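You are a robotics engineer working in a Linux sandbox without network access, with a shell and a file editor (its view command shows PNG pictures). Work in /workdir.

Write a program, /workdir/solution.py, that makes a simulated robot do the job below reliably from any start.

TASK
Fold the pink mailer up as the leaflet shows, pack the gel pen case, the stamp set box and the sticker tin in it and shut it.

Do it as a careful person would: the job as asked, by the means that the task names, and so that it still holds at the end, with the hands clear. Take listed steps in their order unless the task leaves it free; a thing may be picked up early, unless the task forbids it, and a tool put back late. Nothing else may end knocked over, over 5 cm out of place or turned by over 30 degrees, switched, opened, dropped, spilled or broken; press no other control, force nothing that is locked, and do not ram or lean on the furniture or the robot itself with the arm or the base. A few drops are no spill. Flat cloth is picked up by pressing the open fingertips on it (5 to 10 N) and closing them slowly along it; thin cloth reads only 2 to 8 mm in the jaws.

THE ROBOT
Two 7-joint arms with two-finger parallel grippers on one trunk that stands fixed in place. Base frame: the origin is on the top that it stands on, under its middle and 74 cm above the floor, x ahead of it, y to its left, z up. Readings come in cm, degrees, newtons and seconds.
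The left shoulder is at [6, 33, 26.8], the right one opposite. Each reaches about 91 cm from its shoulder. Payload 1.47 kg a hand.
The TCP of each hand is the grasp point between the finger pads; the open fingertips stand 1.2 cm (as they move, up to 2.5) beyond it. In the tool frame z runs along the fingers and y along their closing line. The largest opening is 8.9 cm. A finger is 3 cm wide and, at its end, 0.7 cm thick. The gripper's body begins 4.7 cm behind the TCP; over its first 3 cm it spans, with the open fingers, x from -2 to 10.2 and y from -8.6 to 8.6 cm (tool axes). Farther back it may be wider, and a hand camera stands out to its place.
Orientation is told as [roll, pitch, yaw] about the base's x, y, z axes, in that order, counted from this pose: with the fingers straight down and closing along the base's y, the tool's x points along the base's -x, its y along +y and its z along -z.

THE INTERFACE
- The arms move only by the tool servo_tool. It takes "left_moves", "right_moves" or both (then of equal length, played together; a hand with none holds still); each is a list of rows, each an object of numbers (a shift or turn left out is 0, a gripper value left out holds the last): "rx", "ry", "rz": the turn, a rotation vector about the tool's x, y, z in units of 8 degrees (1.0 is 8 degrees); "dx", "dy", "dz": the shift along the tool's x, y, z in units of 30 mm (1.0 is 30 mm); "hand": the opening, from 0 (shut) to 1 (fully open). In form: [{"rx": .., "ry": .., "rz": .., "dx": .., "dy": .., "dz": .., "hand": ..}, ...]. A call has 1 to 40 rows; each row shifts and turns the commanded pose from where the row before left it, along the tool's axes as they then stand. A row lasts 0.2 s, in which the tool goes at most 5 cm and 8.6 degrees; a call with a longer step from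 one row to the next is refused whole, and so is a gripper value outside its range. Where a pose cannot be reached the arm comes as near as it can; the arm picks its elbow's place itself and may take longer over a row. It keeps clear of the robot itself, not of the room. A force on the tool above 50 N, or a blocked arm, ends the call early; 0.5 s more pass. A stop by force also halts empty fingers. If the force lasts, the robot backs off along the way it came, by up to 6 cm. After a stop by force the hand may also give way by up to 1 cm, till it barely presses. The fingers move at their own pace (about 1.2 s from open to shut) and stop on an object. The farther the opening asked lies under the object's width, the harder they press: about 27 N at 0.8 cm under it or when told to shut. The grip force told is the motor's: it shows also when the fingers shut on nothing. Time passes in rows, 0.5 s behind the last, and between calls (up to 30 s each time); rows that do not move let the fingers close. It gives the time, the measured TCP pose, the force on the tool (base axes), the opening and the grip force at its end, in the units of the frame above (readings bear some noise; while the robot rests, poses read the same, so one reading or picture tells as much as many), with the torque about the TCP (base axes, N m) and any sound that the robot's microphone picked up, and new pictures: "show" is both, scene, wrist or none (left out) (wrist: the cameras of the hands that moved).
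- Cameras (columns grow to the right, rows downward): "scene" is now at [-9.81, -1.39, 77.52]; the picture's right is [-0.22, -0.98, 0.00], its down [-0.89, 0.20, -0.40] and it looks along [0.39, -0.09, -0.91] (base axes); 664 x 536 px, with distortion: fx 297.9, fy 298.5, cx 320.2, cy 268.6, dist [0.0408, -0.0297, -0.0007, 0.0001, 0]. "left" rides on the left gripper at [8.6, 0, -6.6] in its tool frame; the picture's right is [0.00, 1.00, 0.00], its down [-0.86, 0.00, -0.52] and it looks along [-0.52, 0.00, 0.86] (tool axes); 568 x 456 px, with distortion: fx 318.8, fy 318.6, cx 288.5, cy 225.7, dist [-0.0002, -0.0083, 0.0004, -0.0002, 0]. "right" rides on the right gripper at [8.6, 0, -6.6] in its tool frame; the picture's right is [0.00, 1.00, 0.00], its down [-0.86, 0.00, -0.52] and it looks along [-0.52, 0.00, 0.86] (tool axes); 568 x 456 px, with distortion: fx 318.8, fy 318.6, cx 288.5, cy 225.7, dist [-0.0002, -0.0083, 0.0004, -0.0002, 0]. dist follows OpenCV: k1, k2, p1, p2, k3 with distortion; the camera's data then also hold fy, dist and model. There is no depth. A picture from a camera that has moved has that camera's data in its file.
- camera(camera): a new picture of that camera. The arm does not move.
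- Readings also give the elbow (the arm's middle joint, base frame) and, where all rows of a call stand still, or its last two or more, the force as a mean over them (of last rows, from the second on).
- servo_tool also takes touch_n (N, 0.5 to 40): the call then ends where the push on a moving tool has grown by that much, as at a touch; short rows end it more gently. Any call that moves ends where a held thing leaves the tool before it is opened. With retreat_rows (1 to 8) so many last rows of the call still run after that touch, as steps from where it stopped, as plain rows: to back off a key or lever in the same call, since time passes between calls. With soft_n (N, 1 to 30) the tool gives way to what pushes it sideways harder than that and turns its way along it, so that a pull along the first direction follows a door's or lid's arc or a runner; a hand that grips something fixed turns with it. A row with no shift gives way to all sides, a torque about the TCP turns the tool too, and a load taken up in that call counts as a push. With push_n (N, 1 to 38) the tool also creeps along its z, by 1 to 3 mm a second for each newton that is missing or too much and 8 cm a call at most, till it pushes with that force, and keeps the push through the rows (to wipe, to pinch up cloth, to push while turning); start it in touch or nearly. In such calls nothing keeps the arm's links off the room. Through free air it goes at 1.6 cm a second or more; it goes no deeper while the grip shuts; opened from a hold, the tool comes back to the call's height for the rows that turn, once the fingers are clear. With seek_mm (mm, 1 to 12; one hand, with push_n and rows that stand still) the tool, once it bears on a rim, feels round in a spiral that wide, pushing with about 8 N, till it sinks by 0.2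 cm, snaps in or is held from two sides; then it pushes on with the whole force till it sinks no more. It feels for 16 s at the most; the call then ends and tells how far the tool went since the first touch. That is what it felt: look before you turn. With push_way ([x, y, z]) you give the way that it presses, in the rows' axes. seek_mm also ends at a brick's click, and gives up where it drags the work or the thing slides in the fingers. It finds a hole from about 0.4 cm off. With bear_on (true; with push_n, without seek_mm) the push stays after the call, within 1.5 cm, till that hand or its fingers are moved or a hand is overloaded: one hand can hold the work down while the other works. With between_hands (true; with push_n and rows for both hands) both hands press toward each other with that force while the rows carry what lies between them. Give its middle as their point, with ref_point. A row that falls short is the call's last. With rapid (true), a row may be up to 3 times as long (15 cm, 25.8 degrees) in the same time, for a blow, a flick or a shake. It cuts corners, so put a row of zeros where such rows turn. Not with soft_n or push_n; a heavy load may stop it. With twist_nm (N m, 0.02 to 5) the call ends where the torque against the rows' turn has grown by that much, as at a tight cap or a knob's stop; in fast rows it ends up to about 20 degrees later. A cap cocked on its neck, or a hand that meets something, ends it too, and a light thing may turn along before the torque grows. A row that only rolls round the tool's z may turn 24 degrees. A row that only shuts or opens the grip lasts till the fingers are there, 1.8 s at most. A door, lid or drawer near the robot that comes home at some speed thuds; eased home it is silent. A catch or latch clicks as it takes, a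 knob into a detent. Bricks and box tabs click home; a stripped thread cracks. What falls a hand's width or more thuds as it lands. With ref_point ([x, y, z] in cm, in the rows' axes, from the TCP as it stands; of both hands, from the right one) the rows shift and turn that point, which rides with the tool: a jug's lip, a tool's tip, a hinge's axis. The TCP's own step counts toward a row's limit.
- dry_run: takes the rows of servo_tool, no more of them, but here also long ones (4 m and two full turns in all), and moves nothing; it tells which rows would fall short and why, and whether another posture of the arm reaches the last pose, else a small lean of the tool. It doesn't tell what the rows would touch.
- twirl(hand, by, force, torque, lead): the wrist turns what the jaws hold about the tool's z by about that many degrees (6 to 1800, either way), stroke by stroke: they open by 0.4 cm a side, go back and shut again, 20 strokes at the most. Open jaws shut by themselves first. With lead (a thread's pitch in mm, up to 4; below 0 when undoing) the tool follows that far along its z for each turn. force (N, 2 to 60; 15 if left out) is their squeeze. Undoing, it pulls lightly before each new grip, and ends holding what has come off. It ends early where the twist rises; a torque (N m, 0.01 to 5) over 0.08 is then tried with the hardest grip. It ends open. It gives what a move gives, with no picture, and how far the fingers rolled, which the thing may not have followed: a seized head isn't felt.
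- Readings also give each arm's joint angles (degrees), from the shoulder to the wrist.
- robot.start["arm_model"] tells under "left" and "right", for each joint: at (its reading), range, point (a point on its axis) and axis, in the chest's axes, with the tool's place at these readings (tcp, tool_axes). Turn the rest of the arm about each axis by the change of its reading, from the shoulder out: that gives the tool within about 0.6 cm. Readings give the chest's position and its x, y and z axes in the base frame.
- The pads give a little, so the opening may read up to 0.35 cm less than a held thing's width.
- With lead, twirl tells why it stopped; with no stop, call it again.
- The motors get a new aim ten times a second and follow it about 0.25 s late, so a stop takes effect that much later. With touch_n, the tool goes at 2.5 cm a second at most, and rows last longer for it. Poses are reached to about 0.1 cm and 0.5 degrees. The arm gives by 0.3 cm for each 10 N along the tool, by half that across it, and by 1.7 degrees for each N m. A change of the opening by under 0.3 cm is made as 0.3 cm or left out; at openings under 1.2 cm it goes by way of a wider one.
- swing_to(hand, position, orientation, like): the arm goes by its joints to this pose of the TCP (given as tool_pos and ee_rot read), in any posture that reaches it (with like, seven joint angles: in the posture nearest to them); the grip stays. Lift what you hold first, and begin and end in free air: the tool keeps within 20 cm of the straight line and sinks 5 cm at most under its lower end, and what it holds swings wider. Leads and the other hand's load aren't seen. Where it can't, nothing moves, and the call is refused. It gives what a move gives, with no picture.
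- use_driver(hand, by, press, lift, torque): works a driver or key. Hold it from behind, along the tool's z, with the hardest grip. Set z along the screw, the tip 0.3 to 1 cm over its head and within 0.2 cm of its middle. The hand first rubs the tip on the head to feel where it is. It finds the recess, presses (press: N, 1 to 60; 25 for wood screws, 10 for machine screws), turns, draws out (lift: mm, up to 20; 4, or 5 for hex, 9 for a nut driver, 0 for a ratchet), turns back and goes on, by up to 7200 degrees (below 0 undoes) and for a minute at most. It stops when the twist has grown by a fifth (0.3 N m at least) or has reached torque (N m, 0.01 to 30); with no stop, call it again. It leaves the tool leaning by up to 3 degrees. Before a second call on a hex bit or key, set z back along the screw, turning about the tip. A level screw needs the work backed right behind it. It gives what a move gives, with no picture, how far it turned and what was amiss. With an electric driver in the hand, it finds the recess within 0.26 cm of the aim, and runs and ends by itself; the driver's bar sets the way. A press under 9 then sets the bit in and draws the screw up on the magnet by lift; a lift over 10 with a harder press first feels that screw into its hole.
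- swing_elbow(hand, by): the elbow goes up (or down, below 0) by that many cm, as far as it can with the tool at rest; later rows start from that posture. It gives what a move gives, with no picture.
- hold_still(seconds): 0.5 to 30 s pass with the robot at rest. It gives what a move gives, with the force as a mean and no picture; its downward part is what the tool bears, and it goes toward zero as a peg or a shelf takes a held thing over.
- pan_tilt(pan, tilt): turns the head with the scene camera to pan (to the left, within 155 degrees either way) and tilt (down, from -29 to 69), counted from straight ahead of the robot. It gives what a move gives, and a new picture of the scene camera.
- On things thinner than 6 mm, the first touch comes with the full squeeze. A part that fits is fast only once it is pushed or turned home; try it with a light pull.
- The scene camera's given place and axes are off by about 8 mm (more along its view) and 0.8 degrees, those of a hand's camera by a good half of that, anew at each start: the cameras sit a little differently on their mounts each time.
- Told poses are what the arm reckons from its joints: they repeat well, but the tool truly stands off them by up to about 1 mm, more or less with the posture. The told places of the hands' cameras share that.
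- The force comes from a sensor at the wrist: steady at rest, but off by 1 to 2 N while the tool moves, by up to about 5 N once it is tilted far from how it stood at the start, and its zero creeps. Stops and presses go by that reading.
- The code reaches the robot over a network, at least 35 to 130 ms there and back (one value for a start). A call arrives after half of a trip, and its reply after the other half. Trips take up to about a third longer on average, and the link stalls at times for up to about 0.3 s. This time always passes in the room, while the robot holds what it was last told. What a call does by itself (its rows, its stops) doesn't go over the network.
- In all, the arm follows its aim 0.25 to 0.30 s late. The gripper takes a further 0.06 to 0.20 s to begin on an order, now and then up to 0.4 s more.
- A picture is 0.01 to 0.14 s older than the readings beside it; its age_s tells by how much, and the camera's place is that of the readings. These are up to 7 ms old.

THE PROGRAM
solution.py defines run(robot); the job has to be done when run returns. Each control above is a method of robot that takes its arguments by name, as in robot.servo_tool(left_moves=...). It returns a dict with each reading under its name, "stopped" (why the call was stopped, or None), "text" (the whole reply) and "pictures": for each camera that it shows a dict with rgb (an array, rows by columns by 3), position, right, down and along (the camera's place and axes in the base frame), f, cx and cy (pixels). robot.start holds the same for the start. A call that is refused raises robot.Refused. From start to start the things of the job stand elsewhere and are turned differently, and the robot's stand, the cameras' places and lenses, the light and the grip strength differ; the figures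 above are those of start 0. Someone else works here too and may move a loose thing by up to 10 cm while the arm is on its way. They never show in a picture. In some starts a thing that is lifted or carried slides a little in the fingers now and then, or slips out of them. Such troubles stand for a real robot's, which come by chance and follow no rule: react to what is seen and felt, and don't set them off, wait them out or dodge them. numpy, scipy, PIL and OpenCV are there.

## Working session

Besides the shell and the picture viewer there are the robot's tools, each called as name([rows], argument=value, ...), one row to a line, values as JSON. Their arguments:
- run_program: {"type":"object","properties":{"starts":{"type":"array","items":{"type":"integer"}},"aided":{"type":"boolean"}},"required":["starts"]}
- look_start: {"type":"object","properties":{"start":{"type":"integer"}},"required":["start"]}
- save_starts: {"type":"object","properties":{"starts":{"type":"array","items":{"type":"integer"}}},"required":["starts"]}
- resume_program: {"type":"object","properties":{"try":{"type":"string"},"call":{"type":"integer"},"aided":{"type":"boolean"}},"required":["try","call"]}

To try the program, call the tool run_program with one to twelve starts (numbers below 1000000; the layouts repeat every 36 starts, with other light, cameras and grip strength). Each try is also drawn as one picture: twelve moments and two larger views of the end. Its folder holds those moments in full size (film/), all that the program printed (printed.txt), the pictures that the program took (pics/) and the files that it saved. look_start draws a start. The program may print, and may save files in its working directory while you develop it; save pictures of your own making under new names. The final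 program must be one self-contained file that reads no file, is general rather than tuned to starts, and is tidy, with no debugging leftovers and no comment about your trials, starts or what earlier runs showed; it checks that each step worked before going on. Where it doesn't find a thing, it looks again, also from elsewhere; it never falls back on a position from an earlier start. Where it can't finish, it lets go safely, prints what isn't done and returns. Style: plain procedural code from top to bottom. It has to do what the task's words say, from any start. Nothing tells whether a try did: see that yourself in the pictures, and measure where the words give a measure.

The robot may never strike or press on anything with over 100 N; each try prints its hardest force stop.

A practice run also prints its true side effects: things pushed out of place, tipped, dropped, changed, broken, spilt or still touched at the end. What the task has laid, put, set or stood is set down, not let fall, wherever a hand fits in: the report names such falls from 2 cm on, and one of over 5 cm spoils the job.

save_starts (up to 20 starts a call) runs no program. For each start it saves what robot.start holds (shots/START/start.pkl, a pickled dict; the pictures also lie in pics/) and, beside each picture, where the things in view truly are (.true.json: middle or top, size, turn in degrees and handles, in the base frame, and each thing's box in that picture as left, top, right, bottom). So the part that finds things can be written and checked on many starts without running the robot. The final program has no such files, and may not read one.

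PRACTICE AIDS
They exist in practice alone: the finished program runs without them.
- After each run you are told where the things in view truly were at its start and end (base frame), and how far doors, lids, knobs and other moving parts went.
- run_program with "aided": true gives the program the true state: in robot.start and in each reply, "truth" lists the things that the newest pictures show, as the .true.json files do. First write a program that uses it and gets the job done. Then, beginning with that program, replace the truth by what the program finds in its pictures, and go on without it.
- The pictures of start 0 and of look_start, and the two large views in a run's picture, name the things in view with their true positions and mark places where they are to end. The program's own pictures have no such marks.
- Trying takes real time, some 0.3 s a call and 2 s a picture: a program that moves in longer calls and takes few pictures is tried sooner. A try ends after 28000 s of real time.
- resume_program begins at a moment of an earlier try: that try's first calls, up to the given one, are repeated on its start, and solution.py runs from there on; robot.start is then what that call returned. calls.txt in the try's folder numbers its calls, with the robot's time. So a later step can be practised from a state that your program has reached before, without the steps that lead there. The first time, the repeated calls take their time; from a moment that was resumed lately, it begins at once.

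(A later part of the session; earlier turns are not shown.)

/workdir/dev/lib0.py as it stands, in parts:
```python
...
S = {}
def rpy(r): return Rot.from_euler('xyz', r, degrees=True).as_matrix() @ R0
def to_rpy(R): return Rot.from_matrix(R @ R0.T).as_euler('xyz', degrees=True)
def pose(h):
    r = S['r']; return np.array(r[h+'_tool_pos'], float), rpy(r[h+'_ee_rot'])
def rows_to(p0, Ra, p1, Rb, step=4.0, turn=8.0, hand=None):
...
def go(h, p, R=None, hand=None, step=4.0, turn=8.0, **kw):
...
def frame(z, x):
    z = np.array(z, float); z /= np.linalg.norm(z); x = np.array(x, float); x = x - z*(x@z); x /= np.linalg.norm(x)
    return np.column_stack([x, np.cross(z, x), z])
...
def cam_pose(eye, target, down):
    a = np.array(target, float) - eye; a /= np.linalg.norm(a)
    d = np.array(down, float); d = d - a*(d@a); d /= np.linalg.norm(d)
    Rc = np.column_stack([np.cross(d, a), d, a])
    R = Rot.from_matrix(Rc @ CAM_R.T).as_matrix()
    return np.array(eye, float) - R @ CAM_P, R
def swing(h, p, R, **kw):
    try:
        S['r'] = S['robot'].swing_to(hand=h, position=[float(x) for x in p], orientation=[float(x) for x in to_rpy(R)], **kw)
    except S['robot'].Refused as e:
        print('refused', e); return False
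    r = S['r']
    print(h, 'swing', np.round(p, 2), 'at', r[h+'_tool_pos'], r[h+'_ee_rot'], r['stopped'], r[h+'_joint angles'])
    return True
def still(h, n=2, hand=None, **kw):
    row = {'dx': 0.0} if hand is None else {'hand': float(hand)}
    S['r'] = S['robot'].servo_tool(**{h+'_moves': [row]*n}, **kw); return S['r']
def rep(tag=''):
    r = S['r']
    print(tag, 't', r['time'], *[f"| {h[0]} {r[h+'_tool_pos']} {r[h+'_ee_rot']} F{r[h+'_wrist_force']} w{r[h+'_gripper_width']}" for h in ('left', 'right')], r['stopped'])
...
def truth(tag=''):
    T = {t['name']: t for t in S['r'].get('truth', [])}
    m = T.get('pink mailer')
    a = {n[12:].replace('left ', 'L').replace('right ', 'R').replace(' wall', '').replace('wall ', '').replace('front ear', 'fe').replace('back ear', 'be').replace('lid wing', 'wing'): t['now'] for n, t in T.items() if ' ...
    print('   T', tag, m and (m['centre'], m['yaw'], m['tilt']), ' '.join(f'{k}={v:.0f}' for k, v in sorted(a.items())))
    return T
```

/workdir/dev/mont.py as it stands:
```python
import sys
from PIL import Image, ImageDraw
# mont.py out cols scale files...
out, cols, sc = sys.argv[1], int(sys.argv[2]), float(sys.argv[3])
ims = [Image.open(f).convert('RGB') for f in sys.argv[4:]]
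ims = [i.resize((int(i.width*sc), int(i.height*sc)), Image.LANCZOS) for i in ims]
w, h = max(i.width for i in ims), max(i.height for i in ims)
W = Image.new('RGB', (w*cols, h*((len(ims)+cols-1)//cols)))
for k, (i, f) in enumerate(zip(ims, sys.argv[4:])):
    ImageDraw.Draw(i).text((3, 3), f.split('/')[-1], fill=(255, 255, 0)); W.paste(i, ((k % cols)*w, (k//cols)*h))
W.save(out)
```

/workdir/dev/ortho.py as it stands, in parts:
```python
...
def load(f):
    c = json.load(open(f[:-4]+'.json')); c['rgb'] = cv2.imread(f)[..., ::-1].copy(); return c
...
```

run_program(starts=[1], aided=true)

```text
start 1: the program ran to its end; ended at 50 s after 35 calls; force stops 0; side effects: none; picture: runs/006_start1/film.png
truly, at the start (base frame, cm): pink mailer middle [34.3, -18.9, 0.2], turned 84.0 degrees; gel pen case middle [21.3, 22.8, 1.4], turned 74.0 degrees; pink mailer inside top [33.9, -18.9, 0.3], turned 84.0 degrees; stamp set box middle [29.5, 20.4, 1.5], turned 74.0 degrees; sticker tin middle [37.6, 18.1, 1.4], turned 74.0 degrees; pink mailer front wall middle [43.3, -19.9, 0.2], turned to 0.0 degrees (shut 90.0, open 0.0); order board middle [29.5, 20.4, 0.3], turned 74.0 degrees; pink mailer right front ear middle [44.5, -8.2, 0.2], turned to -0.0 degrees (shut 90.0, open 0.0); pink mailer left front ear middle [41.9, -31.6, 0.2], turned to -0.0 degrees (shut 90.0, open 0.0); pink mailer right inner wall middle [36.6, 1.2, 0.2], turned to 0.0 degrees (shut 90.0, open 0.0); pink mailer right outer wall middle [35.8, -6.0, 0.2], turned to -0.0 degrees (shut 90.0, open 0.0); pink mailer left outer wall middle [32.8, -31.8, 0.2], turned to -0.0 degrees (shut 90.0, open 0.0); pink mailer right wall top middle [36.2, -2.4, 0.2], turned to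 0.0 degrees (shut 90.0, open 0.0); pink mailer back wall middle [25.2, -17.9, 0.2], turned to -0.0 degrees (shut 90.0, open 0.0); pink mailer left wall top middle [32.4, -35.4, 0.2], turned to 0.0 degrees (shut 90.0, open 0.0); pink mailer right back ear middle [26.7, -6.2, 0.2], turned to 0.0 degrees (shut 90.0, open 0.0)
truly, at the end (base frame, cm): pink mailer middle [34.3, -18.9, 0.2], turned 84.0 degrees; gel pen case middle [21.3, 22.8, 1.4], turned 74.0 degrees; pink mailer inside top [33.9, -18.9, 0.3], turned 84.0 degrees; stamp set box middle [29.5, 20.4, 1.5], turned 74.0 degrees; sticker tin middle [37.6, 18.1, 1.4], turned 74.0 degrees; pink mailer left front ear middle [41.9, -31.6, 0.2], turned to -0.0 degrees (shut 90.0, open 0.0); pink mailer right front ear middle [44.5, -8.2, 0.2], turned to -0.0 degrees (shut 90.0, open 0.0); pink mailer front wall middle [43.3, -19.9, 0.2], turned to 0.0 degrees (shut 90.0, open 0.0); pink mailer left wall top middle [32.4, -35.4, 0.2], turned to 0.0 degrees (shut 90.0, open 0.0); pink mailer left inner wall middle [32.0, -39.0, 0.2], turned to 0.0 degrees (shut 90.0, open 0.0); pink mailer left outer wall middle [32.8, -31.8, 0.2], turned to -0.0 degrees (shut 90.0, open 0.0); pink mailer right outer wall middle [35.8, -6.0, 0.2], turned to -0.0 degrees (shut 90.0, open 0.0); pink mailer right wall top middle [36.2, -2.4, 0.2], turned to 0.0 degrees (shut 90.0, open 0.0); pink mailer right inner wall middle [36.6, 1.2, 0.2], turned to 0.0 degrees (shut 90.0, open 0.0); pink mailer left back ear middle [24.1, -29.6, 0.2], turned to 0.0 degrees (shut 90.0, open 0.0); pink mailer right back ear middle [26.7, -6.2, 0.2], turned to 0.0 degrees (shut 90.0, open 0.0)
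truly, parts that move: pink mailer front wall turns from 90 (shut) to 0 (open) degrees: 0 at the start, 0 to 0 on the way, 0 at the end; pink mailer right front ear turns from 90 (shut) to 0 (open) degrees: -0 at the start, -0 to -0 on the way, -0 at the end; pink mailer left front ear turns from 90 (shut) to 0 (open) degrees: -0 at the start, -0 to -0 on the way, -0 at the end; pink mailer right inner wall turns from 90 (shut) to 0 (open) degrees: 0 at the start, 0 to 0 on the way, 0 at the end; pink mailer right outer wall turns from 90 (shut) to 0 (open) degrees: -0 at the start, -0 to -0 on the way, -0 at the end; pink mailer left outer wall turns from 90 (shut) to 0 (open) degrees: -0 at the start, -0 to -0 on the way, -0 at the end; pink mailer right wall top turns from 90 (shut) to 0 (open) degrees: 0 at the start, 0 to 0 on the way, 0 at the end; pink mailer back wall turns from 90 (shut) to 0 (open) degrees: -0 at the start, -0 to -0 on the way, -0 at the end
3, 23.34] [0.0, 0.0, 0.0] F[0.0, 0.0, 0.0] w8.88 | r [43.32, -31.94, 11.78] [0.2, 1.2, 54.6] F[-0.1, -0.1, 0.2] w0.0 None
push1.5mm t 23.9 | l [42.57, 18.13, 23.34] [0.0, 0.0, 0.0] F[0.0, 0.0, 0.0] w8.88 | r [43.32, -31.93, 11.62] [-0.1, 1.6, 54.6] F[-0.1, 0.3, 0.1] w0.0 None
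 t 24.9 | l [42.57, 18.13, 23.34] [0.0, 0.0, 0.0] F[0.1, -0.1, 0.0] w8.88 | r [43.33, -31.94, 11.63] [-0.1, 1.6, 54.6] F[-0.1, 0.2, 0.0] w0.0 None
 t 25.8 | l [42.57, 18.13, 23.34] [0.0, 0.0, 0.0] F[0.0, -0.1, 0.0] w8.88 | r [43.33, -31.94, 11.63] [-0.1, 1.6, 54.6] F[-0.1, 0.1, -0.1] w0.0 None
 t 26.8 | l [42.57, 18.13, 23.34] [0.0, 0.0, 0.0] F[0.0, -0.1, 0.0] w8.88 | r [43.33, -31.94, 11.63] [-0.1, 1.6, 54.6] F[-0.1, 0.2, 0.0] w0.0 None
push1.5mm t 27.6 | l [42.57, 18.13, 23.34] [0.0, 0.0, 0.0] F[0.0, -0.1, 0.0] w8.88 | r [43.33, -31.81, 11.48] [-0.1, 1.6, 54.6] F[-0.2, 0.3, 0.0] w0.0 None
 t 28.7 | l [42.57, 18.13, 23.34] [0.0, 0.0, 0.0] F[0.1, 0.0, 0.0] w8.88 | r [43.34, -31.83, 11.49] [-0.1, 1.6, 54.6] F[-0.1, 0.2, 0.1] w0.0 None
 t 29.6 | l [42.57, 18.13, 23.34] [0.0, 0.0, 0.0] F[0.1, -0.1, 0.0] w8.88 | r [43.34, -31.83, 11.49] [-0.1, 1.6, 54.6] F[-0.2, 0.2, -0.1] w0.0 None
 t 30.6 | l [42.57, 18.13, 23.34] [0.0, 0.0, 0.0] F[0.0, -0.1, 0.0] w8.88 | r [43.34, -31.83, 11.49] [-0.1, 1.6, 54.6] F[-0.1, 0.1, -0.1] w0.0 None
hold t 34.1 | l [42.57, 18.13, 23.34] [0.0, 0.0, 0.0] F[0.1, -0.1, 0.0] w8.88 | r [43.34, -31.83, 11.49] [-0.1, 1.6, 54.6] F[-0.1, 0.3, 0.0] w0.0 None
right want [ 41.58 -39.81   8.  ] at [43.2, -32.01, 11.4] [-0.1, 1.6, 54.1] F [0.1, 0.4, 0.1] w 0.0 None [107.6, -115.9, -63.9, 137.5, -90.1, 127.7, -175.1]
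left want [ 44.29 -18.06   8.04] at [44.37, -13.61, 10.11] [-150.3, 69.1, -76.3] F [0.6, -0.3, -0.1] w 8.88 stopped in row 18 (left hand): the arm was blocked; the commanded pose is now the measured one [22.6, 58.7, 4.2, 98.4, 102.1, 100.6, -167.9]
right want [ 41.8  -37.82   8.  ] at [41.8, -37.83, 7.98] [0.1, 0.3, -6.3] F [0.3, 0.2, 0.1] w 0.0 None [84.6, -95.9, -78.2, 142.4, -83.9, 101.9, -126.6]
right want [ 41.8  -37.82   8.  ] at [41.8, -37.83, 7.99] [0.0, -0.1, 42.9] F [0.2, 0.2, 0.1] w 4.44 None [85.8, -102.5, -76.6, 142.7, -87.1, 107.9, -175.4]
right want [ 41.8  -37.82   8.  ] at [41.73, -37.88, 7.88] [0.2, 0.2, 42.9] F [0.0, 0.4, 0.0] w 8.88 None [86.6, -105.3, -75.9, 142.5, -88.2, 110.8, -175.3]
right want [ 41.8  -37.82   8.  ] at [41.74, -37.88, 7.86] [0.2, 0.2, 42.9] F [-0.1, 0.4, 0.1] w 0.96 None [86.6, -105.3, -75.9, 142.5, -88.2, 110.8, -175.3]
```

```bash
cd /workdir; d=$(ls -d runs/* | tail -1); cat $d/printed.txt | cut -c1-260; ls $d/pics | grep png | tr '\n' ' '
```

```text
right want [ 45.71 -34.22  12.  ] at [45.65, -29.59, 15.94] [0.4, -0.4, 57.7] F [0.3, 0.2, 0.4] w 0.0 None [117.6, -112.0, -56.3, 129.9, -86.4, 129.0, -175.6]
 t 3.1 | l [42.57, 18.14, 23.34] [0.0, 0.0, 0.0] F[0.1, 0.0, -0.1] w8.88 | r [45.64, -29.61, 15.97] [0.3, -0.1, 57.6] F[0.0, 0.0, 0.1] w0.0 None
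 t 3.8 | l [42.57, 18.14, 23.34] [0.0, 0.0, 0.0] F[0.1, 0.0, 0.0] w8.88 | r [45.64, -29.61, 15.98] [0.3, -0.1, 57.6] F[0.1, 0.1, 0.2] w0.0 None
 t 4.6 | l [42.57, 18.14, 23.34] [0.0, 0.0, 0.0] F[0.0, 0.0, 0.0] w8.88 | r [45.64, -29.61, 15.98] [0.3, -0.1, 57.6] F[-0.1, 0.0, 0.1] w0.0 None
right want [ 41.58 -39.81   3.5 ] at [45.38, -29.99, 15.51] [0.1, 0.2, 57.2] F [0.5, 0.9, -0.2] w 0.0 None [119.2, -115.6, -54.6, 130.6, -88.8, 132.9, -175.2]
right want [ 41.58 -39.81   2.  ] at [43.31, -31.93, 11.77] [0.2, 1.2, 54.6] F [-0.1, 0.1, 0.1] w 0.0 None [108.1, -116.0, -63.1, 137.1, -89.6, 127.9, -175.5]
time: 20.2
left_tool_pos: [42.57, 18.13, 23.34]
left_ee_rot: [0.0, 0.0, 0.0]
left_wrist_force: [0.1, -0.1, 0.0]
left_ft_torque: [0.01, 0.01, 0.0]
left_gripper_width: 8.88
left_gripper_force: 0.0
left_joint angles: [38.1, -14.9, -14.8, 131.1, -4.2, 63.4, -154.3]
left_elbow: [4.8, 35.69, 56.4]
right_tool_pos: [43.31, -31.93, 11.77]
right_ee_rot: [0.2, 1.2, 54.6]
right_wrist_force: [-0.1, 0.1, 0.1]
right_ft_torque: [-0.01, -0.02, 0.0]
right_gripper_width: 0.0
right_gripper_force: 21.0
right_joint angles: [108.1, -116.0, -63.1, 137.1, -89.6, 127.9, -175.5]
right_elbow: [18.89, -57.6, 16.09]
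right hand out of reach, approached as far as the arm can: row 10 (row 10: joint 2, 7 at its end (1 is at the shoulder); short by 0.3 cm and 1.0 degrees)
right joints allow a turn about the tool's z of: [350.0, 0.0]
chest position: [0.01, -0.0, 26.8]
chest axes: [[1.0, 0.0, 0.0], [0.0, 1.0, 0.0], [0.0, 0.0, 1.0]]
head pan, tilt: [-0.8, 63.3]
 t 21.2 | l [42.57, 18.13, 23.34] [0.0, 0.0, 0.0] F[0.0, -0.1, 0.1] w8.88 | r [43.32, -31.94, 11.78] [0.2, 1.2, 54.6] F[-0.1, 0.1, 0.0] w0.0 None
 t 22.2 | l [42.57, 18.13, 23.34] [0.0, 0.0, 0.0] F[0.1, 0.0, 0.0] w8.88 | r [43.32, -31.94, 11.78] [0.2, 1.2, 54.6] F[-0.1, 0.1, 0.0] w0.0 None
 t 23.1 | l [42.57, 18.13, 23.34] [0.0, 0.0, 0.0] F[0.0, 0.0, 0.0] w8.88 | r [43.32, -31.94, 11.78] [0.2, 1.2, 54.6] F[-0.1, -0.1, 0.2] w0.0 None
push1.5mm t 23.9 | l [42.57, 18.13, 23.34] [0.0, 0.0, 0.0] F[0.0, 0.0, 0.0] w8.88 | r [43.32, -31.93, 11.62] [-0.1, 1.6, 54.6] F[-0.1, 0.3, 0.1] w0.0 None
 t 24.9 | l [42.57, 18.13, 23.34] [0.0, 0.0, 0.0] F[0.1, -0.1, 0.0] w8.88 | r [43.33, -31.94, 11.63] [-0.1, 1.6, 54.6] F[-0.1, 0.2, 0.0] w0.0 None
 t 25.8 | l [42.57, 18.13, 23.34] [0.0, 0.0, 0.0] F[0.0, -0.1, 0.0] w8.88 | r [43.33, -31.94, 11.63] [-0.1, 1.6, 54.6] F[-0.1, 0.1, -0.1] w0.0 None
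 t 26.8 | l [42.57, 18.13, 23.34] [0.0, 0.0, 0.0] F[0.0, -0.1, 0.0] w8.88 | r [43.33, -31.94, 11.63] [-0.1, 1.6, 54.6] F[-0.1, 0.2, 0.0] w0.0 None
push1.5mm t 27.6 | l [42.57, 18.13, 23.34] [0.0, 0.0, 0.0] F[0.0, -0.1, 0.0] w8.88 | r [43.33, -31.81, 11.48] [-0.1, 1.6, 54.6] F[-0.2, 0.3, 0.0] w0.0 None
 t 28.7 | l [42.57, 18.13, 23.34] [0.0, 0.0, 0.0] F[0.1, 0.0, 0.0] w8.88 | r [43.34, -31.83, 11.49] [-0.1, 1.6, 54.6] F[-0.1, 0.2, 0.1] w0.0 None
 t 29.6 | l [42.57, 18.13, 23.34] [0.0, 0.0, 0.0] F[0.1, -0.1, 0.0] w8.88 | r [43.34, -31.83, 11.49] [-0.1, 1.6, 54.6] F[-0.2, 0.2, -0.1] w0.0 None
 t 30.6 | l [42.57, 18.13, 23.34] [0.0, 0.0, 0.0] F[0.0, -0.1, 0.0] w8.88 | r [43.34, -31.83, 11.49] [-0.1, 1.6, 54.6] F[-0.1, 0.1, -0.1] w0.0 None
hold t 34.1 | l [42.57, 18.13, 23.34] [0.0, 0.0, 0.0] F[0.1, -0.1, 0.0] w8.88 | r [43.34, -31.83, 11.49] [-0.1, 1.6, 54.6] F[-0.1, 0.3, 0.0] w0.0 None
right want [ 41.58 -39.81   8.  ] at [43.2, -32.01, 11.4] [-0.1, 1.6, 54.1] F [0.1, 0.4, 0.1] w 0.0 None [107.6, -115.9, -63.9, 137.5, -90.1, 127.7, -175.1]
left want [ 44.29 -18.06   8.04] at [44.37, -13.61, 10.11] [-150.3, 69.1, -76.3] F [0.6, -0.3, -0.1] w 8.88 stopped in row 18 (left hand): the arm was blocked; the commanded pose is now the measured one [22.6, 58.7, 4.2, 98.4, 102.1, 100.6, -167.9]
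right want [ 41.8  -37.82   8.  ] at [41.8, -37.83, 7.98] [0.1, 0.3, -6.3] F [0.3, 0.2, 0.1] w 0.0 None [84.6, -95.9, -78.2, 142.4, -83.9, 101.9, -126.6]
right want [ 41.8  -37.82   8.  ] at [41.8, -37.83, 7.99] [0.0, -0.1, 42.9] F [0.2, 0.2, 0.1] w 4.44 None [85.8, -102.5, -76.6, 142.7, -87.1, 107.9, -175.4]
right want [ 41.8  -37.82   8.  ] at [41.73, -37.88, 7.88] [0.2, 0.2, 42.9] F [0.0, 0.4, 0.0] w 8.88 None [86.6, -105.3, -75.9, 142.5, -88.2, 110.8, -175.3]
right want [ 41.8  -37.82   8.  ] at [41.74, -37.88, 7.86] [0.2, 0.2, 42.9] F [-0.1, 0.4, 0.1] w 0.96 None [86.6, -105.3, -75.9, 142.5, -88.2, 110.8, -175.3]
000_left.png 000_right.png 000_scene.png 030_left.png 033_left.png 036_left.png 040_left.png 043_left.png 
```

```bash
cd /workdir/dev && cat >> lib0.py <<'EOF'
import builtins
_log = open('log.txt', 'w')
def print(*a, **k):
    builtins.print(*a, **k, file=_log, flush=True)
def skew(a): return np.array([[0, -a[2], a[1]], [a[2], 0, -a[0]], [-a[1], a[0], 0]])
ARM = {}
def load_arms(start):
    for h in ('left', 'right'):
        m = start['arm_model'][h]; ax = np.array(m['axis']); ax /= np.linalg.norm(ax, axis=1)[:, None]
        K = np.array([skew(a) for a in ax]); c = np.array([0, 0, 26.8])
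        u, _, vt = np.linalg.svd(np.array(m['tool_axes']).T)
        ARM[h] = dict(at=np.array(m['at']), lim=np.array(m['range']), pt=np.array(m['point'])+c, ax=ax, K=K, K2=K@K, tcp=np.array(m['tcp'])+c, R=u@vt)
def fk(h, q):
    A = ARM[h]; t = np.radians(q-A['at'])
    E = np.eye(3)+np.sin(t)[:, None, None]*A['K']+(1-np.cos(t))[:, None, None]*A['K2']
    R = np.eye(3); p = np.zeros(3); pts = np.empty((7, 3)); axs = np.empty((7, 3))
    for i in range(7):
        pts[i] = R@A['pt'][i]+p; axs[i] = R@A['ax'][i]
        R = R@E[i]; p = pts[i]-R@A['pt'][i]
    return R@A['tcp']+p, R@A['R'], pts, axs
def rotvec(R):
    w = np.array([R[2, 1]-R[1, 2], R[0, 2]-R[2, 0], R[1, 0]-R[0, 1]])/2; s = np.linalg.norm(w); c = (np.trace(R)-1)/2
    if s < 1e-6: return w if c > 0 else Rot.from_matrix(R).as_rotvec()
    return w/s*np.arctan2(s, c)
def ik(h, p, R, q0, iters=60, pull=0.0):
    A = ARM[h]; q = np.array(q0, float); lo, hi = A['lim'][:, 0]+3, A['lim'][:, 1]-3
    for it in range(iters):
        pc, Rc, pts, axs = fk(h, q)
        e = np.r_[p-pc, 25*rotvec(R@Rc.T)]; n = np.linalg.norm(e)
        if n < 0.03 and (pull == 0 or it > iters-15): return q
        J = np.vstack([np.cross(axs, pc-pts).T, 25*axs.T])
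        Ji = J.T@np.linalg.inv(J@J.T+2.0*np.eye(6))
        dq = Ji@(e*min(1, 12/max(n, 1e-9)))
        if pull and it < iters-15:
            x = (2*q-lo-hi)/(hi-lo); g = -x**5*pull; g[2] -= 0.05*np.radians(q[2]); g[4] -= 0.02*np.radians(q[4])
            dq += g-Ji@(J@g)
        q = np.clip(q+np.degrees(dq), lo, hi)
    return None
def best_q(h, p, R):
    az = np.degrees(np.arctan2(p[1]-ARM[h]['pt'][0][1], p[0]-6))*np.sign(ARM[h]['ax'][0][2]); best = None
    for j5, j6 in [(0, 70), (70, 70), (-70, 70), (0, -20), (140, 70), (-140, 70)]:
        for j7 in (-110, 0, 110):
            q = ik(h, p, R, [az, 10, 0, 100, j5, j6, j7], pull=0.3)
            if q is None: continue
            lim = ARM[h]['lim']; x = (2*q-lim[:, 0]-lim[:, 1])/(lim[:, 1]-lim[:, 0])
            c = np.sum(x**6)+0.3*np.radians(q[2])**2+0.05*np.radians(q[4])**2
            if best is None or c < best[0]: best = (c, q)
    return None if best is None else best[1]
def reach(h, p, R):
    q = best_q(h, np.array(p, float), R)
    if q is None: print('no ik', h, p); return False
    print('q', np.round(q))
    return swing(h, p, R, like=[float(x) for x in q])
def begin(robot):
    S['robot'] = robot; S['r'] = robot.start
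    if 'arm_model' in robot.start: load_arms(robot.start)
EOF
python3 - <<'EOF'
import pickle
exec(open('lib0.py').read().replace("file=_log, ",""))
s=pickle.load(open('../shots/0/start.pkl','rb')); load_arms(s)
s2=pickle.load(open('../shots/4/start.pkl','rb'))
for h in ('left','right'):
    p,R,_,_=fk(h,np.array(s2[h+'_joint angles'])); print(p,to_rpy(R),s2[h+'_tool_pos'])
    p,R,pts,axs=fk(h,np.zeros(7)); print(np.round(p,2),np.round(R,2),np.round(pts,2),np.round(axs,2))
import time;t=time.time()
print(best_q('right',np.array([41,-39,8.]),rpy([0,0,84])),time.time()-t)
EOF
cat > e3.py <<'EOF'
def run(robot):
    begin(robot)
    a = np.radians(-6.2); U = np.array([np.cos(a), np.sin(a), 0]); V = np.array([-np.sin(a), np.cos(a), 0]); Z = np.array([0, 0, 1.0]); C = np.array([34.3, -18.9, 0])
    M = lambda u, v, z: C+u*U+v*V+z*Z
    reach('right', M(9.5, -20, 12), frame(-Z, U))
    still('right', 1, hand=0); rep()
    p = M(9.5, -20, 0)
    go('right', p+Z*3.5)
    go('right', p+Z*2.0, touch_n=3, step=0.1); print(S['r']['text'][-500:])
    for i in range(2): still('right', 2); rep()
    r = robot.servo_tool(right_moves=[{'dz': 0.05}]); S['r'] = r; rep('push1.5mm')
    for i in range(2): still('right', 2); rep()
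    r = robot.servo_tool(right_moves=[{'dz': 0.05}]); S['r'] = r; rep('push1.5mm')
    for i in range(2): still('right', 2); rep()
    S['r'] = robot.hold_still(seconds=3); rep('hold')
    go('right', p+Z*8)
    go('right', M(5, -5, 12))
    p, R = cam_pose(M(5, 22, 19), M(5, -5, 16), [0, 0, -1])
    reach('left', p, R); robot.camera(camera='left')
    go('right', M(5, -5, 12), frame(-Z, V)); robot.camera(camera='left')
    still('right', 1, hand=0.5); robot.camera(camera='left')
    still('right', 1, hand=1); robot.camera(camera='left')
EOF
cat lib0.py e3.py > ../solution.py
```

```text
[51.50176297  5.90731086 33.97689621] [ 0.02557282  0.009145   -0.08701884] [51.52, 5.93, 33.98]
[ -4.1   33.   115.04] [[-1. -0.  0.]
 [ 0. -1.  0.]
 [ 0.  0.  1.]] [[  6.    33.    26.8 ]
 [  6.    33.    26.8 ]
 [  5.99  33.    56.1 ]
 [ 11.25  33.    56.11]
 [  3.5   33.01  90.35]
 [  3.5   33.01  90.35]
 [ -4.1   33.   100.06]] [[ 0.  0. -1.]
 [ 0.  1.  0.]
 [ 0. -0. -1.]
 [ 0.  1. -0.]
 [ 0. -0. -1.]
 [ 0.  1. -0.]
 [-0. -0. -1.]]
[ 44.89501968 -45.73569103  25.8691624 ] [-0.015067   -0.03203438 -0.0078835 ] [44.91, -45.74, 25.9]
[ -4.09 -33.   115.04] [[-1. -0.  0.]
 [ 0. -1. -0.]
 [ 0. -0.  1.]] [[  6.   -33.    26.8 ]
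 [  6.   -33.    26.8 ]
 [  6.   -33.    56.1 ]
 [ 11.25 -33.    56.1 ]
 [  3.5  -33.    90.36]
 [  3.5  -33.    90.36]
 [ -4.09 -33.   100.06]] [[ 0.  0.  1.]
 [-0.  1.  0.]
 [ 0.  0.  1.]
 [-0.  1.  0.]
 [ 0. -0.  1.]
 [ 0.  1.  0.]
 [ 0. -0.  1.]]
[-1.04540390e+01 -6.13761248e+00  7.31703828e-01  1.51565905e+02
  1.48137641e-01  3.45643899e+01  8.61659371e+01] 0.08307313919067383
```

run_program(starts=[1], aided=true)

```text
start 1: the program ran to its end; ended at 30 s after 23 calls; force stops 0; side effects: none; picture: runs/007_start1/film.png
truly, at the start (base frame, cm): pink mailer middle [34.3, -18.9, 0.2], turned 84.0 degrees; gel pen case middle [21.3, 22.8, 1.4], turned 74.0 degrees; pink mailer inside top [33.9, -18.9, 0.3], turned 84.0 degrees; stamp set box middle [29.5, 20.4, 1.5], turned 74.0 degrees; sticker tin middle [37.6, 18.1, 1.4], turned 74.0 degrees; pink mailer front wall middle [43.3, -19.9, 0.2], turned to 0.0 degrees (shut 90.0, open 0.0); order board middle [29.5, 20.4, 0.3], turned 74.0 degrees; pink mailer right front ear middle [44.5, -8.2, 0.2], turned to -0.0 degrees (shut 90.0, open 0.0); pink mailer left front ear middle [41.9, -31.6, 0.2], turned to -0.0 degrees (shut 90.0, open 0.0); pink mailer right inner wall middle [36.6, 1.2, 0.2], turned to 0.0 degrees (shut 90.0, open 0.0); pink mailer right outer wall middle [35.8, -6.0, 0.2], turned to -0.0 degrees (shut 90.0, open 0.0); pink mailer left outer wall middle [32.8, -31.8, 0.2], turned to -0.0 degrees (shut 90.0, open 0.0); pink mailer right wall top middle [36.2, -2.4, 0.2], turned to 0.0 degrees (shut 90.0, open 0.0); pink mailer back wall middle [25.2, -17.9, 0.2], turned to -0.0 degrees (shut 90.0, open 0.0); pink mailer left wall top middle [32.4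, -35.4, 0.2], turned to 0.0 degrees (shut 90.0, open 0.0); pink mailer right back ear middle [26.7, -6.2, 0.2], turned to 0.0 degrees (shut 90.0, open 0.0)
truly, at the end (base frame, cm): pink mailer middle [34.3, -18.9, 0.2], turned 84.0 degrees; gel pen case middle [21.3, 22.8, 1.4], turned 74.0 degrees; pink mailer inside top [33.9, -18.9, 0.3], turned 84.0 degrees; stamp set box middle [29.5, 20.4, 1.5], turned 74.0 degrees; sticker tin middle [37.6, 18.1, 1.4], turned 74.0 degrees; pink mailer front wall middle [43.3, -19.9, 0.2], turned to 0.0 degrees (shut 90.0, open 0.0); pink mailer left front ear middle [41.9, -31.6, 0.2], turned to -0.0 degrees (shut 90.0, open 0.0); pink mailer left outer wall middle [32.8, -31.8, 0.2], turned to -0.0 degrees (shut 90.0, open 0.0); pink mailer left wall top middle [32.4, -35.4, 0.2], turned to 0.0 degrees (shut 90.0, open 0.0); pink mailer back wall middle [25.2, -17.9, 0.2], turned to -0.0 degrees (shut 90.0, open 0.0); pink mailer left back ear middle [24.1, -29.6, 0.2], turned to 0.0 degrees (shut 90.0, open 0.0); pink mailer left inner wall middle [32.0, -39.0, 0.2], turned to 0.0 degrees (shut 90.0, open 0.0); pink mailer right front ear middle [44.5, -8.2, 0.2], turned to -0.0 degrees (shut 90.0, open 0.0); pink mailer right outer wall middle [35.8, -6.0, 0.2], turned to -0.0 degrees (shut 90.0, open 0.0); pink mailer right back ear middle [26.7, -6.2, 0.2], turned to 0.0 degrees (shut 90.0, open 0.0); pink mailer right wall top middle [36.2, -2.4, 0.2], turned to 0.0 degrees (shut 90.0, open 0.0)
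truly, parts that move: pink mailer front wall turns from 90 (shut) to 0 (open) degrees: 0 at the start, 0 to 0 on the way, 0 at the end; pink mailer right front ear turns from 90 (shut) to 0 (open) degrees: -0 at the start, -0 to -0 on the way, -0 at the end; pink mailer left front ear turns from 90 (shut) to 0 (open) degrees: -0 at the start, -0 to -0 on the way, -0 at the end; pink mailer right inner wall turns from 90 (shut) to 0 (open) degrees: 0 at the start, 0 to 0 on the way, 0 at the end; pink mailer right outer wall turns from 90 (shut) to 0 (open) degrees: -0 at the start, -0 to -0 on the way, -0 at the end; pink mailer left outer wall turns from 90 (shut) to 0 (open) degrees: -0 at the start, -0 to -0 on the way, -0 at the end; pink mailer right wall top turns from 90 (shut) to 0 (open) degrees: 0 at the start, 0 to 0 on the way, 0 at the end; pink mailer back wall turns from 90 (shut) to 0 (open) degrees: -0 at the start, -0 to -0 on the way, -0 at the end
```

```bash
cd /workdir; d=$(ls -d runs/* | tail -1); cat $d/log.txt | cut -c1-260; ls $d/pics | grep png | tr '\n' ' '; python3 dev/mont.py v/a.png 2 1.4 $(ls $d/pics/*left.png | tail -4)
```

```text
q [-11. -11.   0. 148.   0.  43.  -5.]
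right swing [ 41.58 -39.81  12.  ] at [41.55, -39.82, 11.96] [-0.1, 0.0, 173.6] None [-9.2, -10.8, -1.7, 148.0, -0.3, 42.7, -4.3]
 t 5.4 | l [42.57, 18.13, 23.34] [0.0, 0.0, 0.0] F[0.0, 0.1, 0.1] w8.88 | r [41.55, -39.81, 11.96] [-0.1, 0.0, 173.6] F[-0.1, 0.1, 0.1] w0.0 None
right want [ 41.58 -39.81   3.5 ] at [41.59, -39.81, 3.55] [-0.1, -0.1, 173.6] F [0.1, 0.2, 0.2] w 0.0 None [-8.9, 3.2, -1.9, 151.2, 0.6, 25.7, -4.9]
right want [ 41.58 -39.81   2.  ] at [41.64, -39.81, 2.43] [-0.1, 0.0, 173.6] F [-0.3, 0.2, 0.9] w 0.0 stopped in row 13 (right hand): the force on the tool changed by as much as was asked; the commanded pose now lies on the row's line, as far along as the too
t_gripper_width: 0.0
right_gripper_force: 20.6
right_joint angles: [-8.9, 5.4, -1.9, 151.2, 0.7, 23.4, -5.0]
right_elbow: [13.88, -34.39, 55.51]
right joints allow a turn about the tool's z of: [180.0, -170.0]
chest position: [0.01, -0.0, 26.8]
chest axes: [[1.0, 0.0, 0.0], [0.0, 1.0, 0.0], [0.0, 0.0, 1.0]]
head pan, tilt: [-0.8, 63.3]
stopped in row 13 (right hand): the force on the tool changed by as much as was asked; the commanded pose now lies on the row's line, as far along as the tool got
 t 10.8 | l [42.57, 18.13, 23.34] [0.0, 0.0, 0.0] F[0.1, -0.1, 0.1] w8.88 | r [41.65, -39.81, 2.43] [-0.1, 0.0, 173.6] F[-0.1, 0.1, 0.6] w0.0 None
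 t 11.7 | l [42.57, 18.13, 23.34] [0.0, 0.0, 0.0] F[0.0, 0.0, 0.0] w8.88 | r [41.65, -39.81, 2.43] [-0.1, 0.0, 173.6] F[-0.1, 0.2, 0.4] w0.0 None
push1.5mm t 12.5 | l [42.57, 18.13, 23.34] [0.0, 0.0, 0.0] F[0.0, 0.0, 0.1] w8.88 | r [41.66, -39.82, 2.43] [-0.1, 0.0, 173.6] F[-1.0, 0.2, 3.1] w0.0 None
 t 13.4 | l [42.57, 18.13, 23.34] [0.0, 0.0, 0.0] F[-0.1, 0.0, 0.2] w8.88 | r [41.66, -39.82, 2.43] [-0.1, 0.0, 173.6] F[-1.0, 0.4, 2.9] w0.0 None
 t 14.4 | l [42.57, 18.13, 23.34] [0.0, 0.0, 0.0] F[0.1, -0.1, 0.2] w8.88 | r [41.66, -39.82, 2.43] [-0.1, 0.0, 173.6] F[-1.0, 0.3, 3.0] w0.0 None
push1.5mm t 15.2 | l [42.57, 18.13, 23.34] [0.0, 0.0, 0.0] F[-0.1, 0.0, 0.1] w8.88 | r [41.66, -39.82, 2.43] [-0.1, 0.0, 173.6] F[-3.2, 0.8, 8.1] w0.0 None
 t 16.1 | l [42.57, 18.13, 23.34] [0.0, 0.0, 0.0] F[0.0, -0.1, 0.1] w8.88 | r [41.66, -39.82, 2.43] [-0.1, 0.0, 173.6] F[-3.2, 0.8, 8.3] w0.0 None
 t 17.1 | l [42.57, 18.13, 23.34] [0.0, 0.0, 0.0] F[0.0, -0.1, 0.1] w8.88 | r [41.66, -39.82, 2.43] [-0.1, 0.0, 173.6] F[-3.4, 0.9, 8.2] w0.0 None
hold t 20.6 | l [42.57, 18.13, 23.34] [0.0, 0.0, 0.0] F[0.0, -0.1, 0.1] w8.88 | r [41.66, -39.82, 2.43] [-0.1, 0.0, 173.6] F[-3.3, 0.8, 8.4] w0.0 None
right want [ 41.58 -39.81   8.  ] at [41.5, -39.79, 7.71] [-0.1, 0.1, 173.6] F [-0.3, 0.3, 0.2] w 0.0 None [-8.8, -4.6, -2.0, 150.6, -0.1, 33.9, -4.4]
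right want [ 38.73 -24.41  12.  ] at [38.71, -24.35, 11.89] [0.0, 0.1, 173.6] F [-0.1, 0.3, 0.2] w 0.0 None [2.9, -15.9, 12.2, 152.7, 4.8, 42.9, 17.6]
q [  -8.   89.   40.   96. -101.  -75.    4.]
refused it found no way there; nothing moved
right want [ 38.73 -24.41  12.  ] at [38.7, -24.45, 12.03] [0.1, 0.0, -95.8] F [0.1, 0.4, 0.2] w 0.0 None [15.3, -15.7, -0.7, 152.6, -0.3, 43.0, -69.3]
000_left.png 000_right.png 000_scene.png 021_left.png 023_left.png 026_left.png 028_left.png 
```

View /workdir/v/a.png

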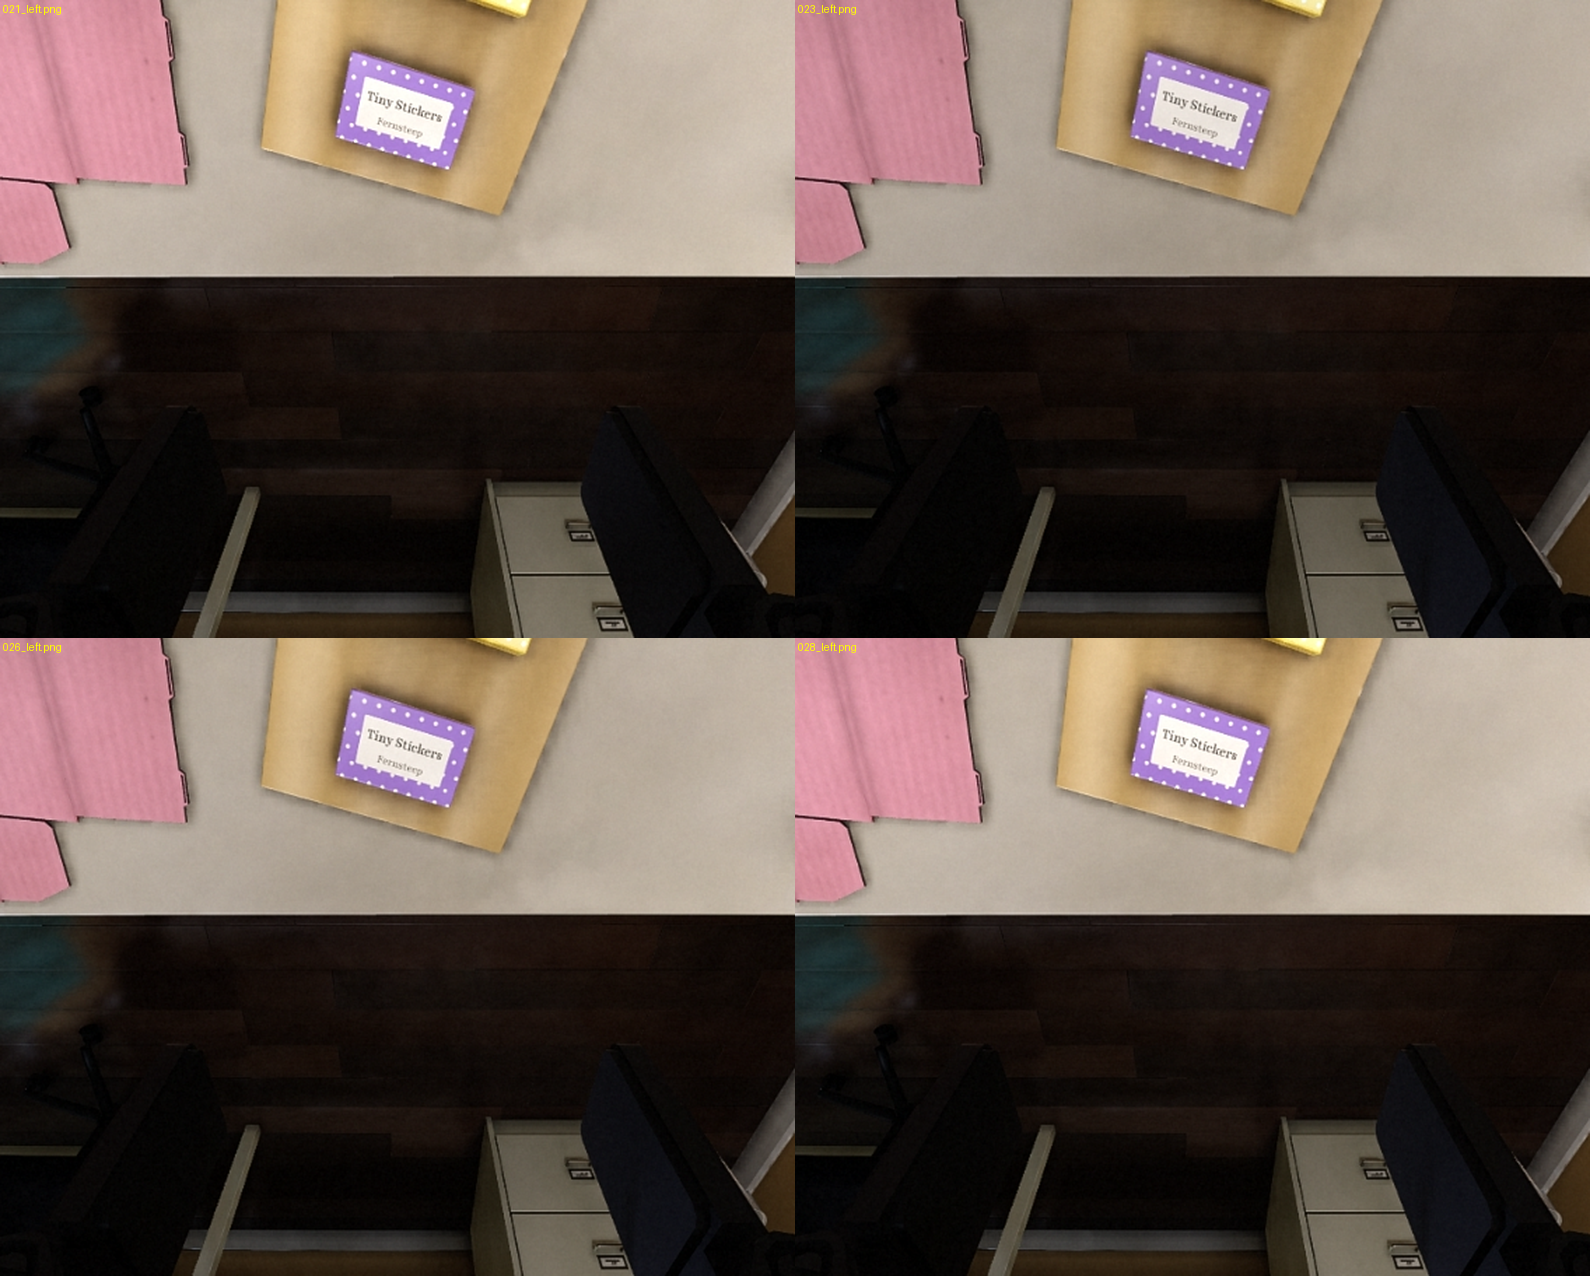

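```bash
cd /workdir/dev && cat >> lib0.py <<'EOF'
Z = np.array([0, 0, 1.0]); CMD = {}
def sync(h): CMD[h] = pose(h)
def cmd(h):
    if h not in CMD: sync(h)
    return CMD[h]
_swing = swing
def swing(h, p, R, **kw):
    ok = _swing(h, p, R, **kw)
    if ok: CMD[h] = (np.array(p, float), R)
    return ok
def mkrows(h, way, step, turn):
    p, R = cmd(h); rows = []; ps = []
    for w in way:
        p1, R1 = np.array(w[0], float), (R if w[1] is None else w[1])
        rr = rows_to(p, R, p1, R1, step, turn, w[2] if len(w) > 2 else None); rows += rr; p, R = p1, R1
    return rows, (p, R)
def path(h, way, step=3.0, turn=8.0, **kw):
    rows, end = mkrows(h, way, step, turn)
    for i in range(0, len(rows), 40):
        S['r'] = r = S['robot'].servo_tool(**{h+'_moves': rows[i:i+40]}, **kw)
        if r['stopped'] or 'out of reach' in r['text']:
            print('  !', [l for l in r['text'].split('\n') if 'stopped' in l or 'out of reach' in l][0][:110]); sync(h); return False
    CMD[h] = end; return True
def go(h, p, R=None, hand=None, **kw): return path(h, [(p, R, hand)], **kw)
def tipz(w): 
    s = np.clip((w/2-0.9)/5.5, -1, 1); return 5.91+np.sqrt(5.5**2-(w/2-0.9)**2)+6.09-15.0
def tip(h, t, R, off=(0, 0), w=0.0):
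    return np.array(t, float)-R@np.array([off[0], off[1], tipz(w)])
def mframe(T=None):
    T = T or {t['name']: t for t in S['r']['truth']}
    m = T['pink mailer']; a = np.radians(m['yaw']-90)
    if 'pink mailer inside' in T:
        d = np.array(m['centre'][:2])-T['pink mailer inside']['top'][:2]
        if d[0]*np.cos(a)+d[1]*np.sin(a) < 0: a += np.pi
    U = np.array([np.cos(a), np.sin(a), 0]); V = np.array([-np.sin(a), np.cos(a), 0]); C = np.r_[m['centre'][:2], 0]
    return (lambda u, v, z: C+u*U+v*V+z*Z), U, V
def hold(h, t, R, depth=0.45):
    p = tip(h, t, R)
    go(h, p+Z*1.5, R, hand=0); still(h, 1, hand=0); go(h, p-Z*depth, R, step=0.5)
def F(h): return np.array(S['r'][h+'_wrist_force'])
def look(c='scene'): S['r'] = S['robot'].camera(camera=c)
EOF
cat > e4.py <<'EOF'
def run(robot):
    begin(robot); M, U, V = mframe()
    RL = frame(-Z-0.5*V, V); RR = frame(-Z, -V)
    reach('left', tip('left', M(0, 5, 12), RL), RL)
    reach('right', tip('right', M(13.6, -5, 12), RR), RR)
    hold('left', M(0, 5, 0.3+0.7), RL); rep('held')
    still('right', 1, hand=0)
    go('right', tip('right', M(13.6, -5, 2), RR)); go('right', tip('right', M(13.6, -5, 0.08), RR), step=0.5); rep(); look()
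    go('right', tip('right', M(12.6, -5, 0.08), RR), step=0.1, touch_n=2); rep('touch'); truth()
    p = pose('right')[0]; r0 = (p-M(0, 0, 0))@U-0.7-5.75; print('r0', r0)
    r0 -= 0.1
    for a in [0, 5, 10, 20, 30, 45, 60, 75]:
        t = np.radians(a); go('right', tip('right', M(5.75+0.7+r0*np.cos(t), -5, 0.08+r0*np.sin(t)*0.8), RR), step=0.5); rep(a); truth()
    look(); truth()
    go('right', tip('right', M(14, -5, 5), RR), step=1); rep(); truth(); look(); truth()
    S['r'] = robot.hold_still(seconds=10); look(); truth()
EOF
cat lib0.py e4.py > ../solution.py
```

```text
(no output)
```

run_program(starts=[1], aided=true)

```text
start 1: the program ran to its end; ended at 43 s after 23 calls; force stops 0; side effects: order box is still touched; picture: runs/008_start1/film.png
truly, at the start (base frame, cm): pink mailer middle [34.3, -18.9, 0.2], turned 84.0 degrees; gel pen case middle [21.3, 22.8, 1.4], turned 74.0 degrees; pink mailer inside top [33.9, -18.9, 0.3], turned 84.0 degrees; stamp set box middle [29.5, 20.4, 1.5], turned 74.0 degrees; sticker tin middle [37.6, 18.1, 1.4], turned 74.0 degrees; pink mailer front wall middle [43.3, -19.9, 0.2], turned to 0.0 degrees (shut 90.0, open 0.0); order board middle [29.5, 20.4, 0.3], turned 74.0 degrees; pink mailer right front ear middle [44.5, -8.2, 0.2], turned to -0.0 degrees (shut 90.0, open 0.0); pink mailer left front ear middle [41.9, -31.6, 0.2], turned to -0.0 degrees (shut 90.0, open 0.0); pink mailer right inner wall middle [36.6, 1.2, 0.2], turned to 0.0 degrees (shut 90.0, open 0.0); pink mailer right outer wall middle [35.8, -6.0, 0.2], turned to -0.0 degrees (shut 90.0, open 0.0); pink mailer left outer wall middle [32.8, -31.8, 0.2], turned to -0.0 degrees (shut 90.0, open 0.0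); pink mailer right wall top middle [36.2, -2.4, 0.2], turned to 0.0 degrees (shut 90.0, open 0.0); pink mailer back wall middle [25.2, -17.9, 0.2], turned to -0.0 degrees (shut 90.0, open 0.0); pink mailer left wall top middle [32.4, -35.4, 0.2], turned to 0.0 degrees (shut 90.0, open 0.0); pink mailer right back ear middle [26.7, -6.2, 0.2], turned to 0.0 degrees (shut 90.0, open 0.0)
truly, at the end (base frame, cm): pink mailer middle [34.3, -18.9, 0.2], turned 83.0 degrees; gel pen case middle [21.3, 22.8, 1.4], turned 74.0 degrees; pink mailer inside top [33.9, -18.9, 0.3], turned 83.0 degrees; stamp set box middle [29.5, 20.4, 1.5], turned 74.0 degrees; sticker tin middle [37.6, 18.1, 1.4], turned 74.0 degrees; pink mailer right outer wall middle [35.8, -6.1, 0.2], turned to 0.0 degrees (shut 90.0, open 0.0); pink mailer front wall middle [43.3, -20.0, 0.2], turned to 0.0 degrees (shut 90.0, open 0.0); pink mailer right wall top middle [36.2, -2.4, 0.2], turned to -0.0 degrees (shut 90.0, open 0.0); pink mailer right back ear middle [26.8, -6.2, 0.2], turned to 0.0 degrees (shut 90.0, open 0.0); pink mailer right front ear middle [44.6, -8.2, 0.2], turned to 0.0 degrees (shut 90.0, open 0.0); pink mailer left front ear middle [41.9, -31.7, 0.2], turned to 0.0 degrees (shut 90.0, open 0.0); pink mailer back wall middle [25.3, -17.9, 0.2], turned to 0.0 degrees (shut 90.0, open 0.0); pink mailer right inner wall middle [36.6, 1.2, 0.2], turned to -0.0 degrees (shut 90.0, open 0.0); pink mailer left outer wall middle [32.9, -31.8, 0.2], turned to -0.0 degrees (shut 90.0, open 0.0); pink mailer right lid wing middle [17.6, -6.0, 0.2], turned to 0.0 degrees (shut 90.0, open 0.0); pink mailer lid middle [16.4, -16.9, 0.2], turned to -0.0 degrees (shut 90.0, open 0.0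)
truly, parts that move: pink mailer front wall turns from 90 (shut) to 0 (open) degrees: 0 at the start, 0 to 0 on the way, 0 at the end; pink mailer right front ear turns from 90 (shut) to 0 (open) degrees: -0 at the start, -0 to -0 on the way, 0 at the end; pink mailer left front ear turns from 90 (shut) to 0 (open) degrees: -0 at the start, -0 to -0 on the way, 0 at the end; pink mailer right inner wall turns from 90 (shut) to 0 (open) degrees: 0 at the start, 0 to 0 on the way, -0 at the end; pink mailer right outer wall turns from 90 (shut) to 0 (open) degrees: -0 at the start, -0 to -0 on the way, 0 at the end; pink mailer left outer wall turns from 90 (shut) to 0 (open) degrees: -0 at the start, -0 to -0 on the way, -0 at the end; pink mailer right wall top turns from 90 (shut) to 0 (open) degrees: 0 at the start, 0 to 0 on the way, -0 at the end; pink mailer back wall turns from 90 (shut) to 0 (open) degrees: -0 at the start, -0 to -0 on the way, 0 at the end
```

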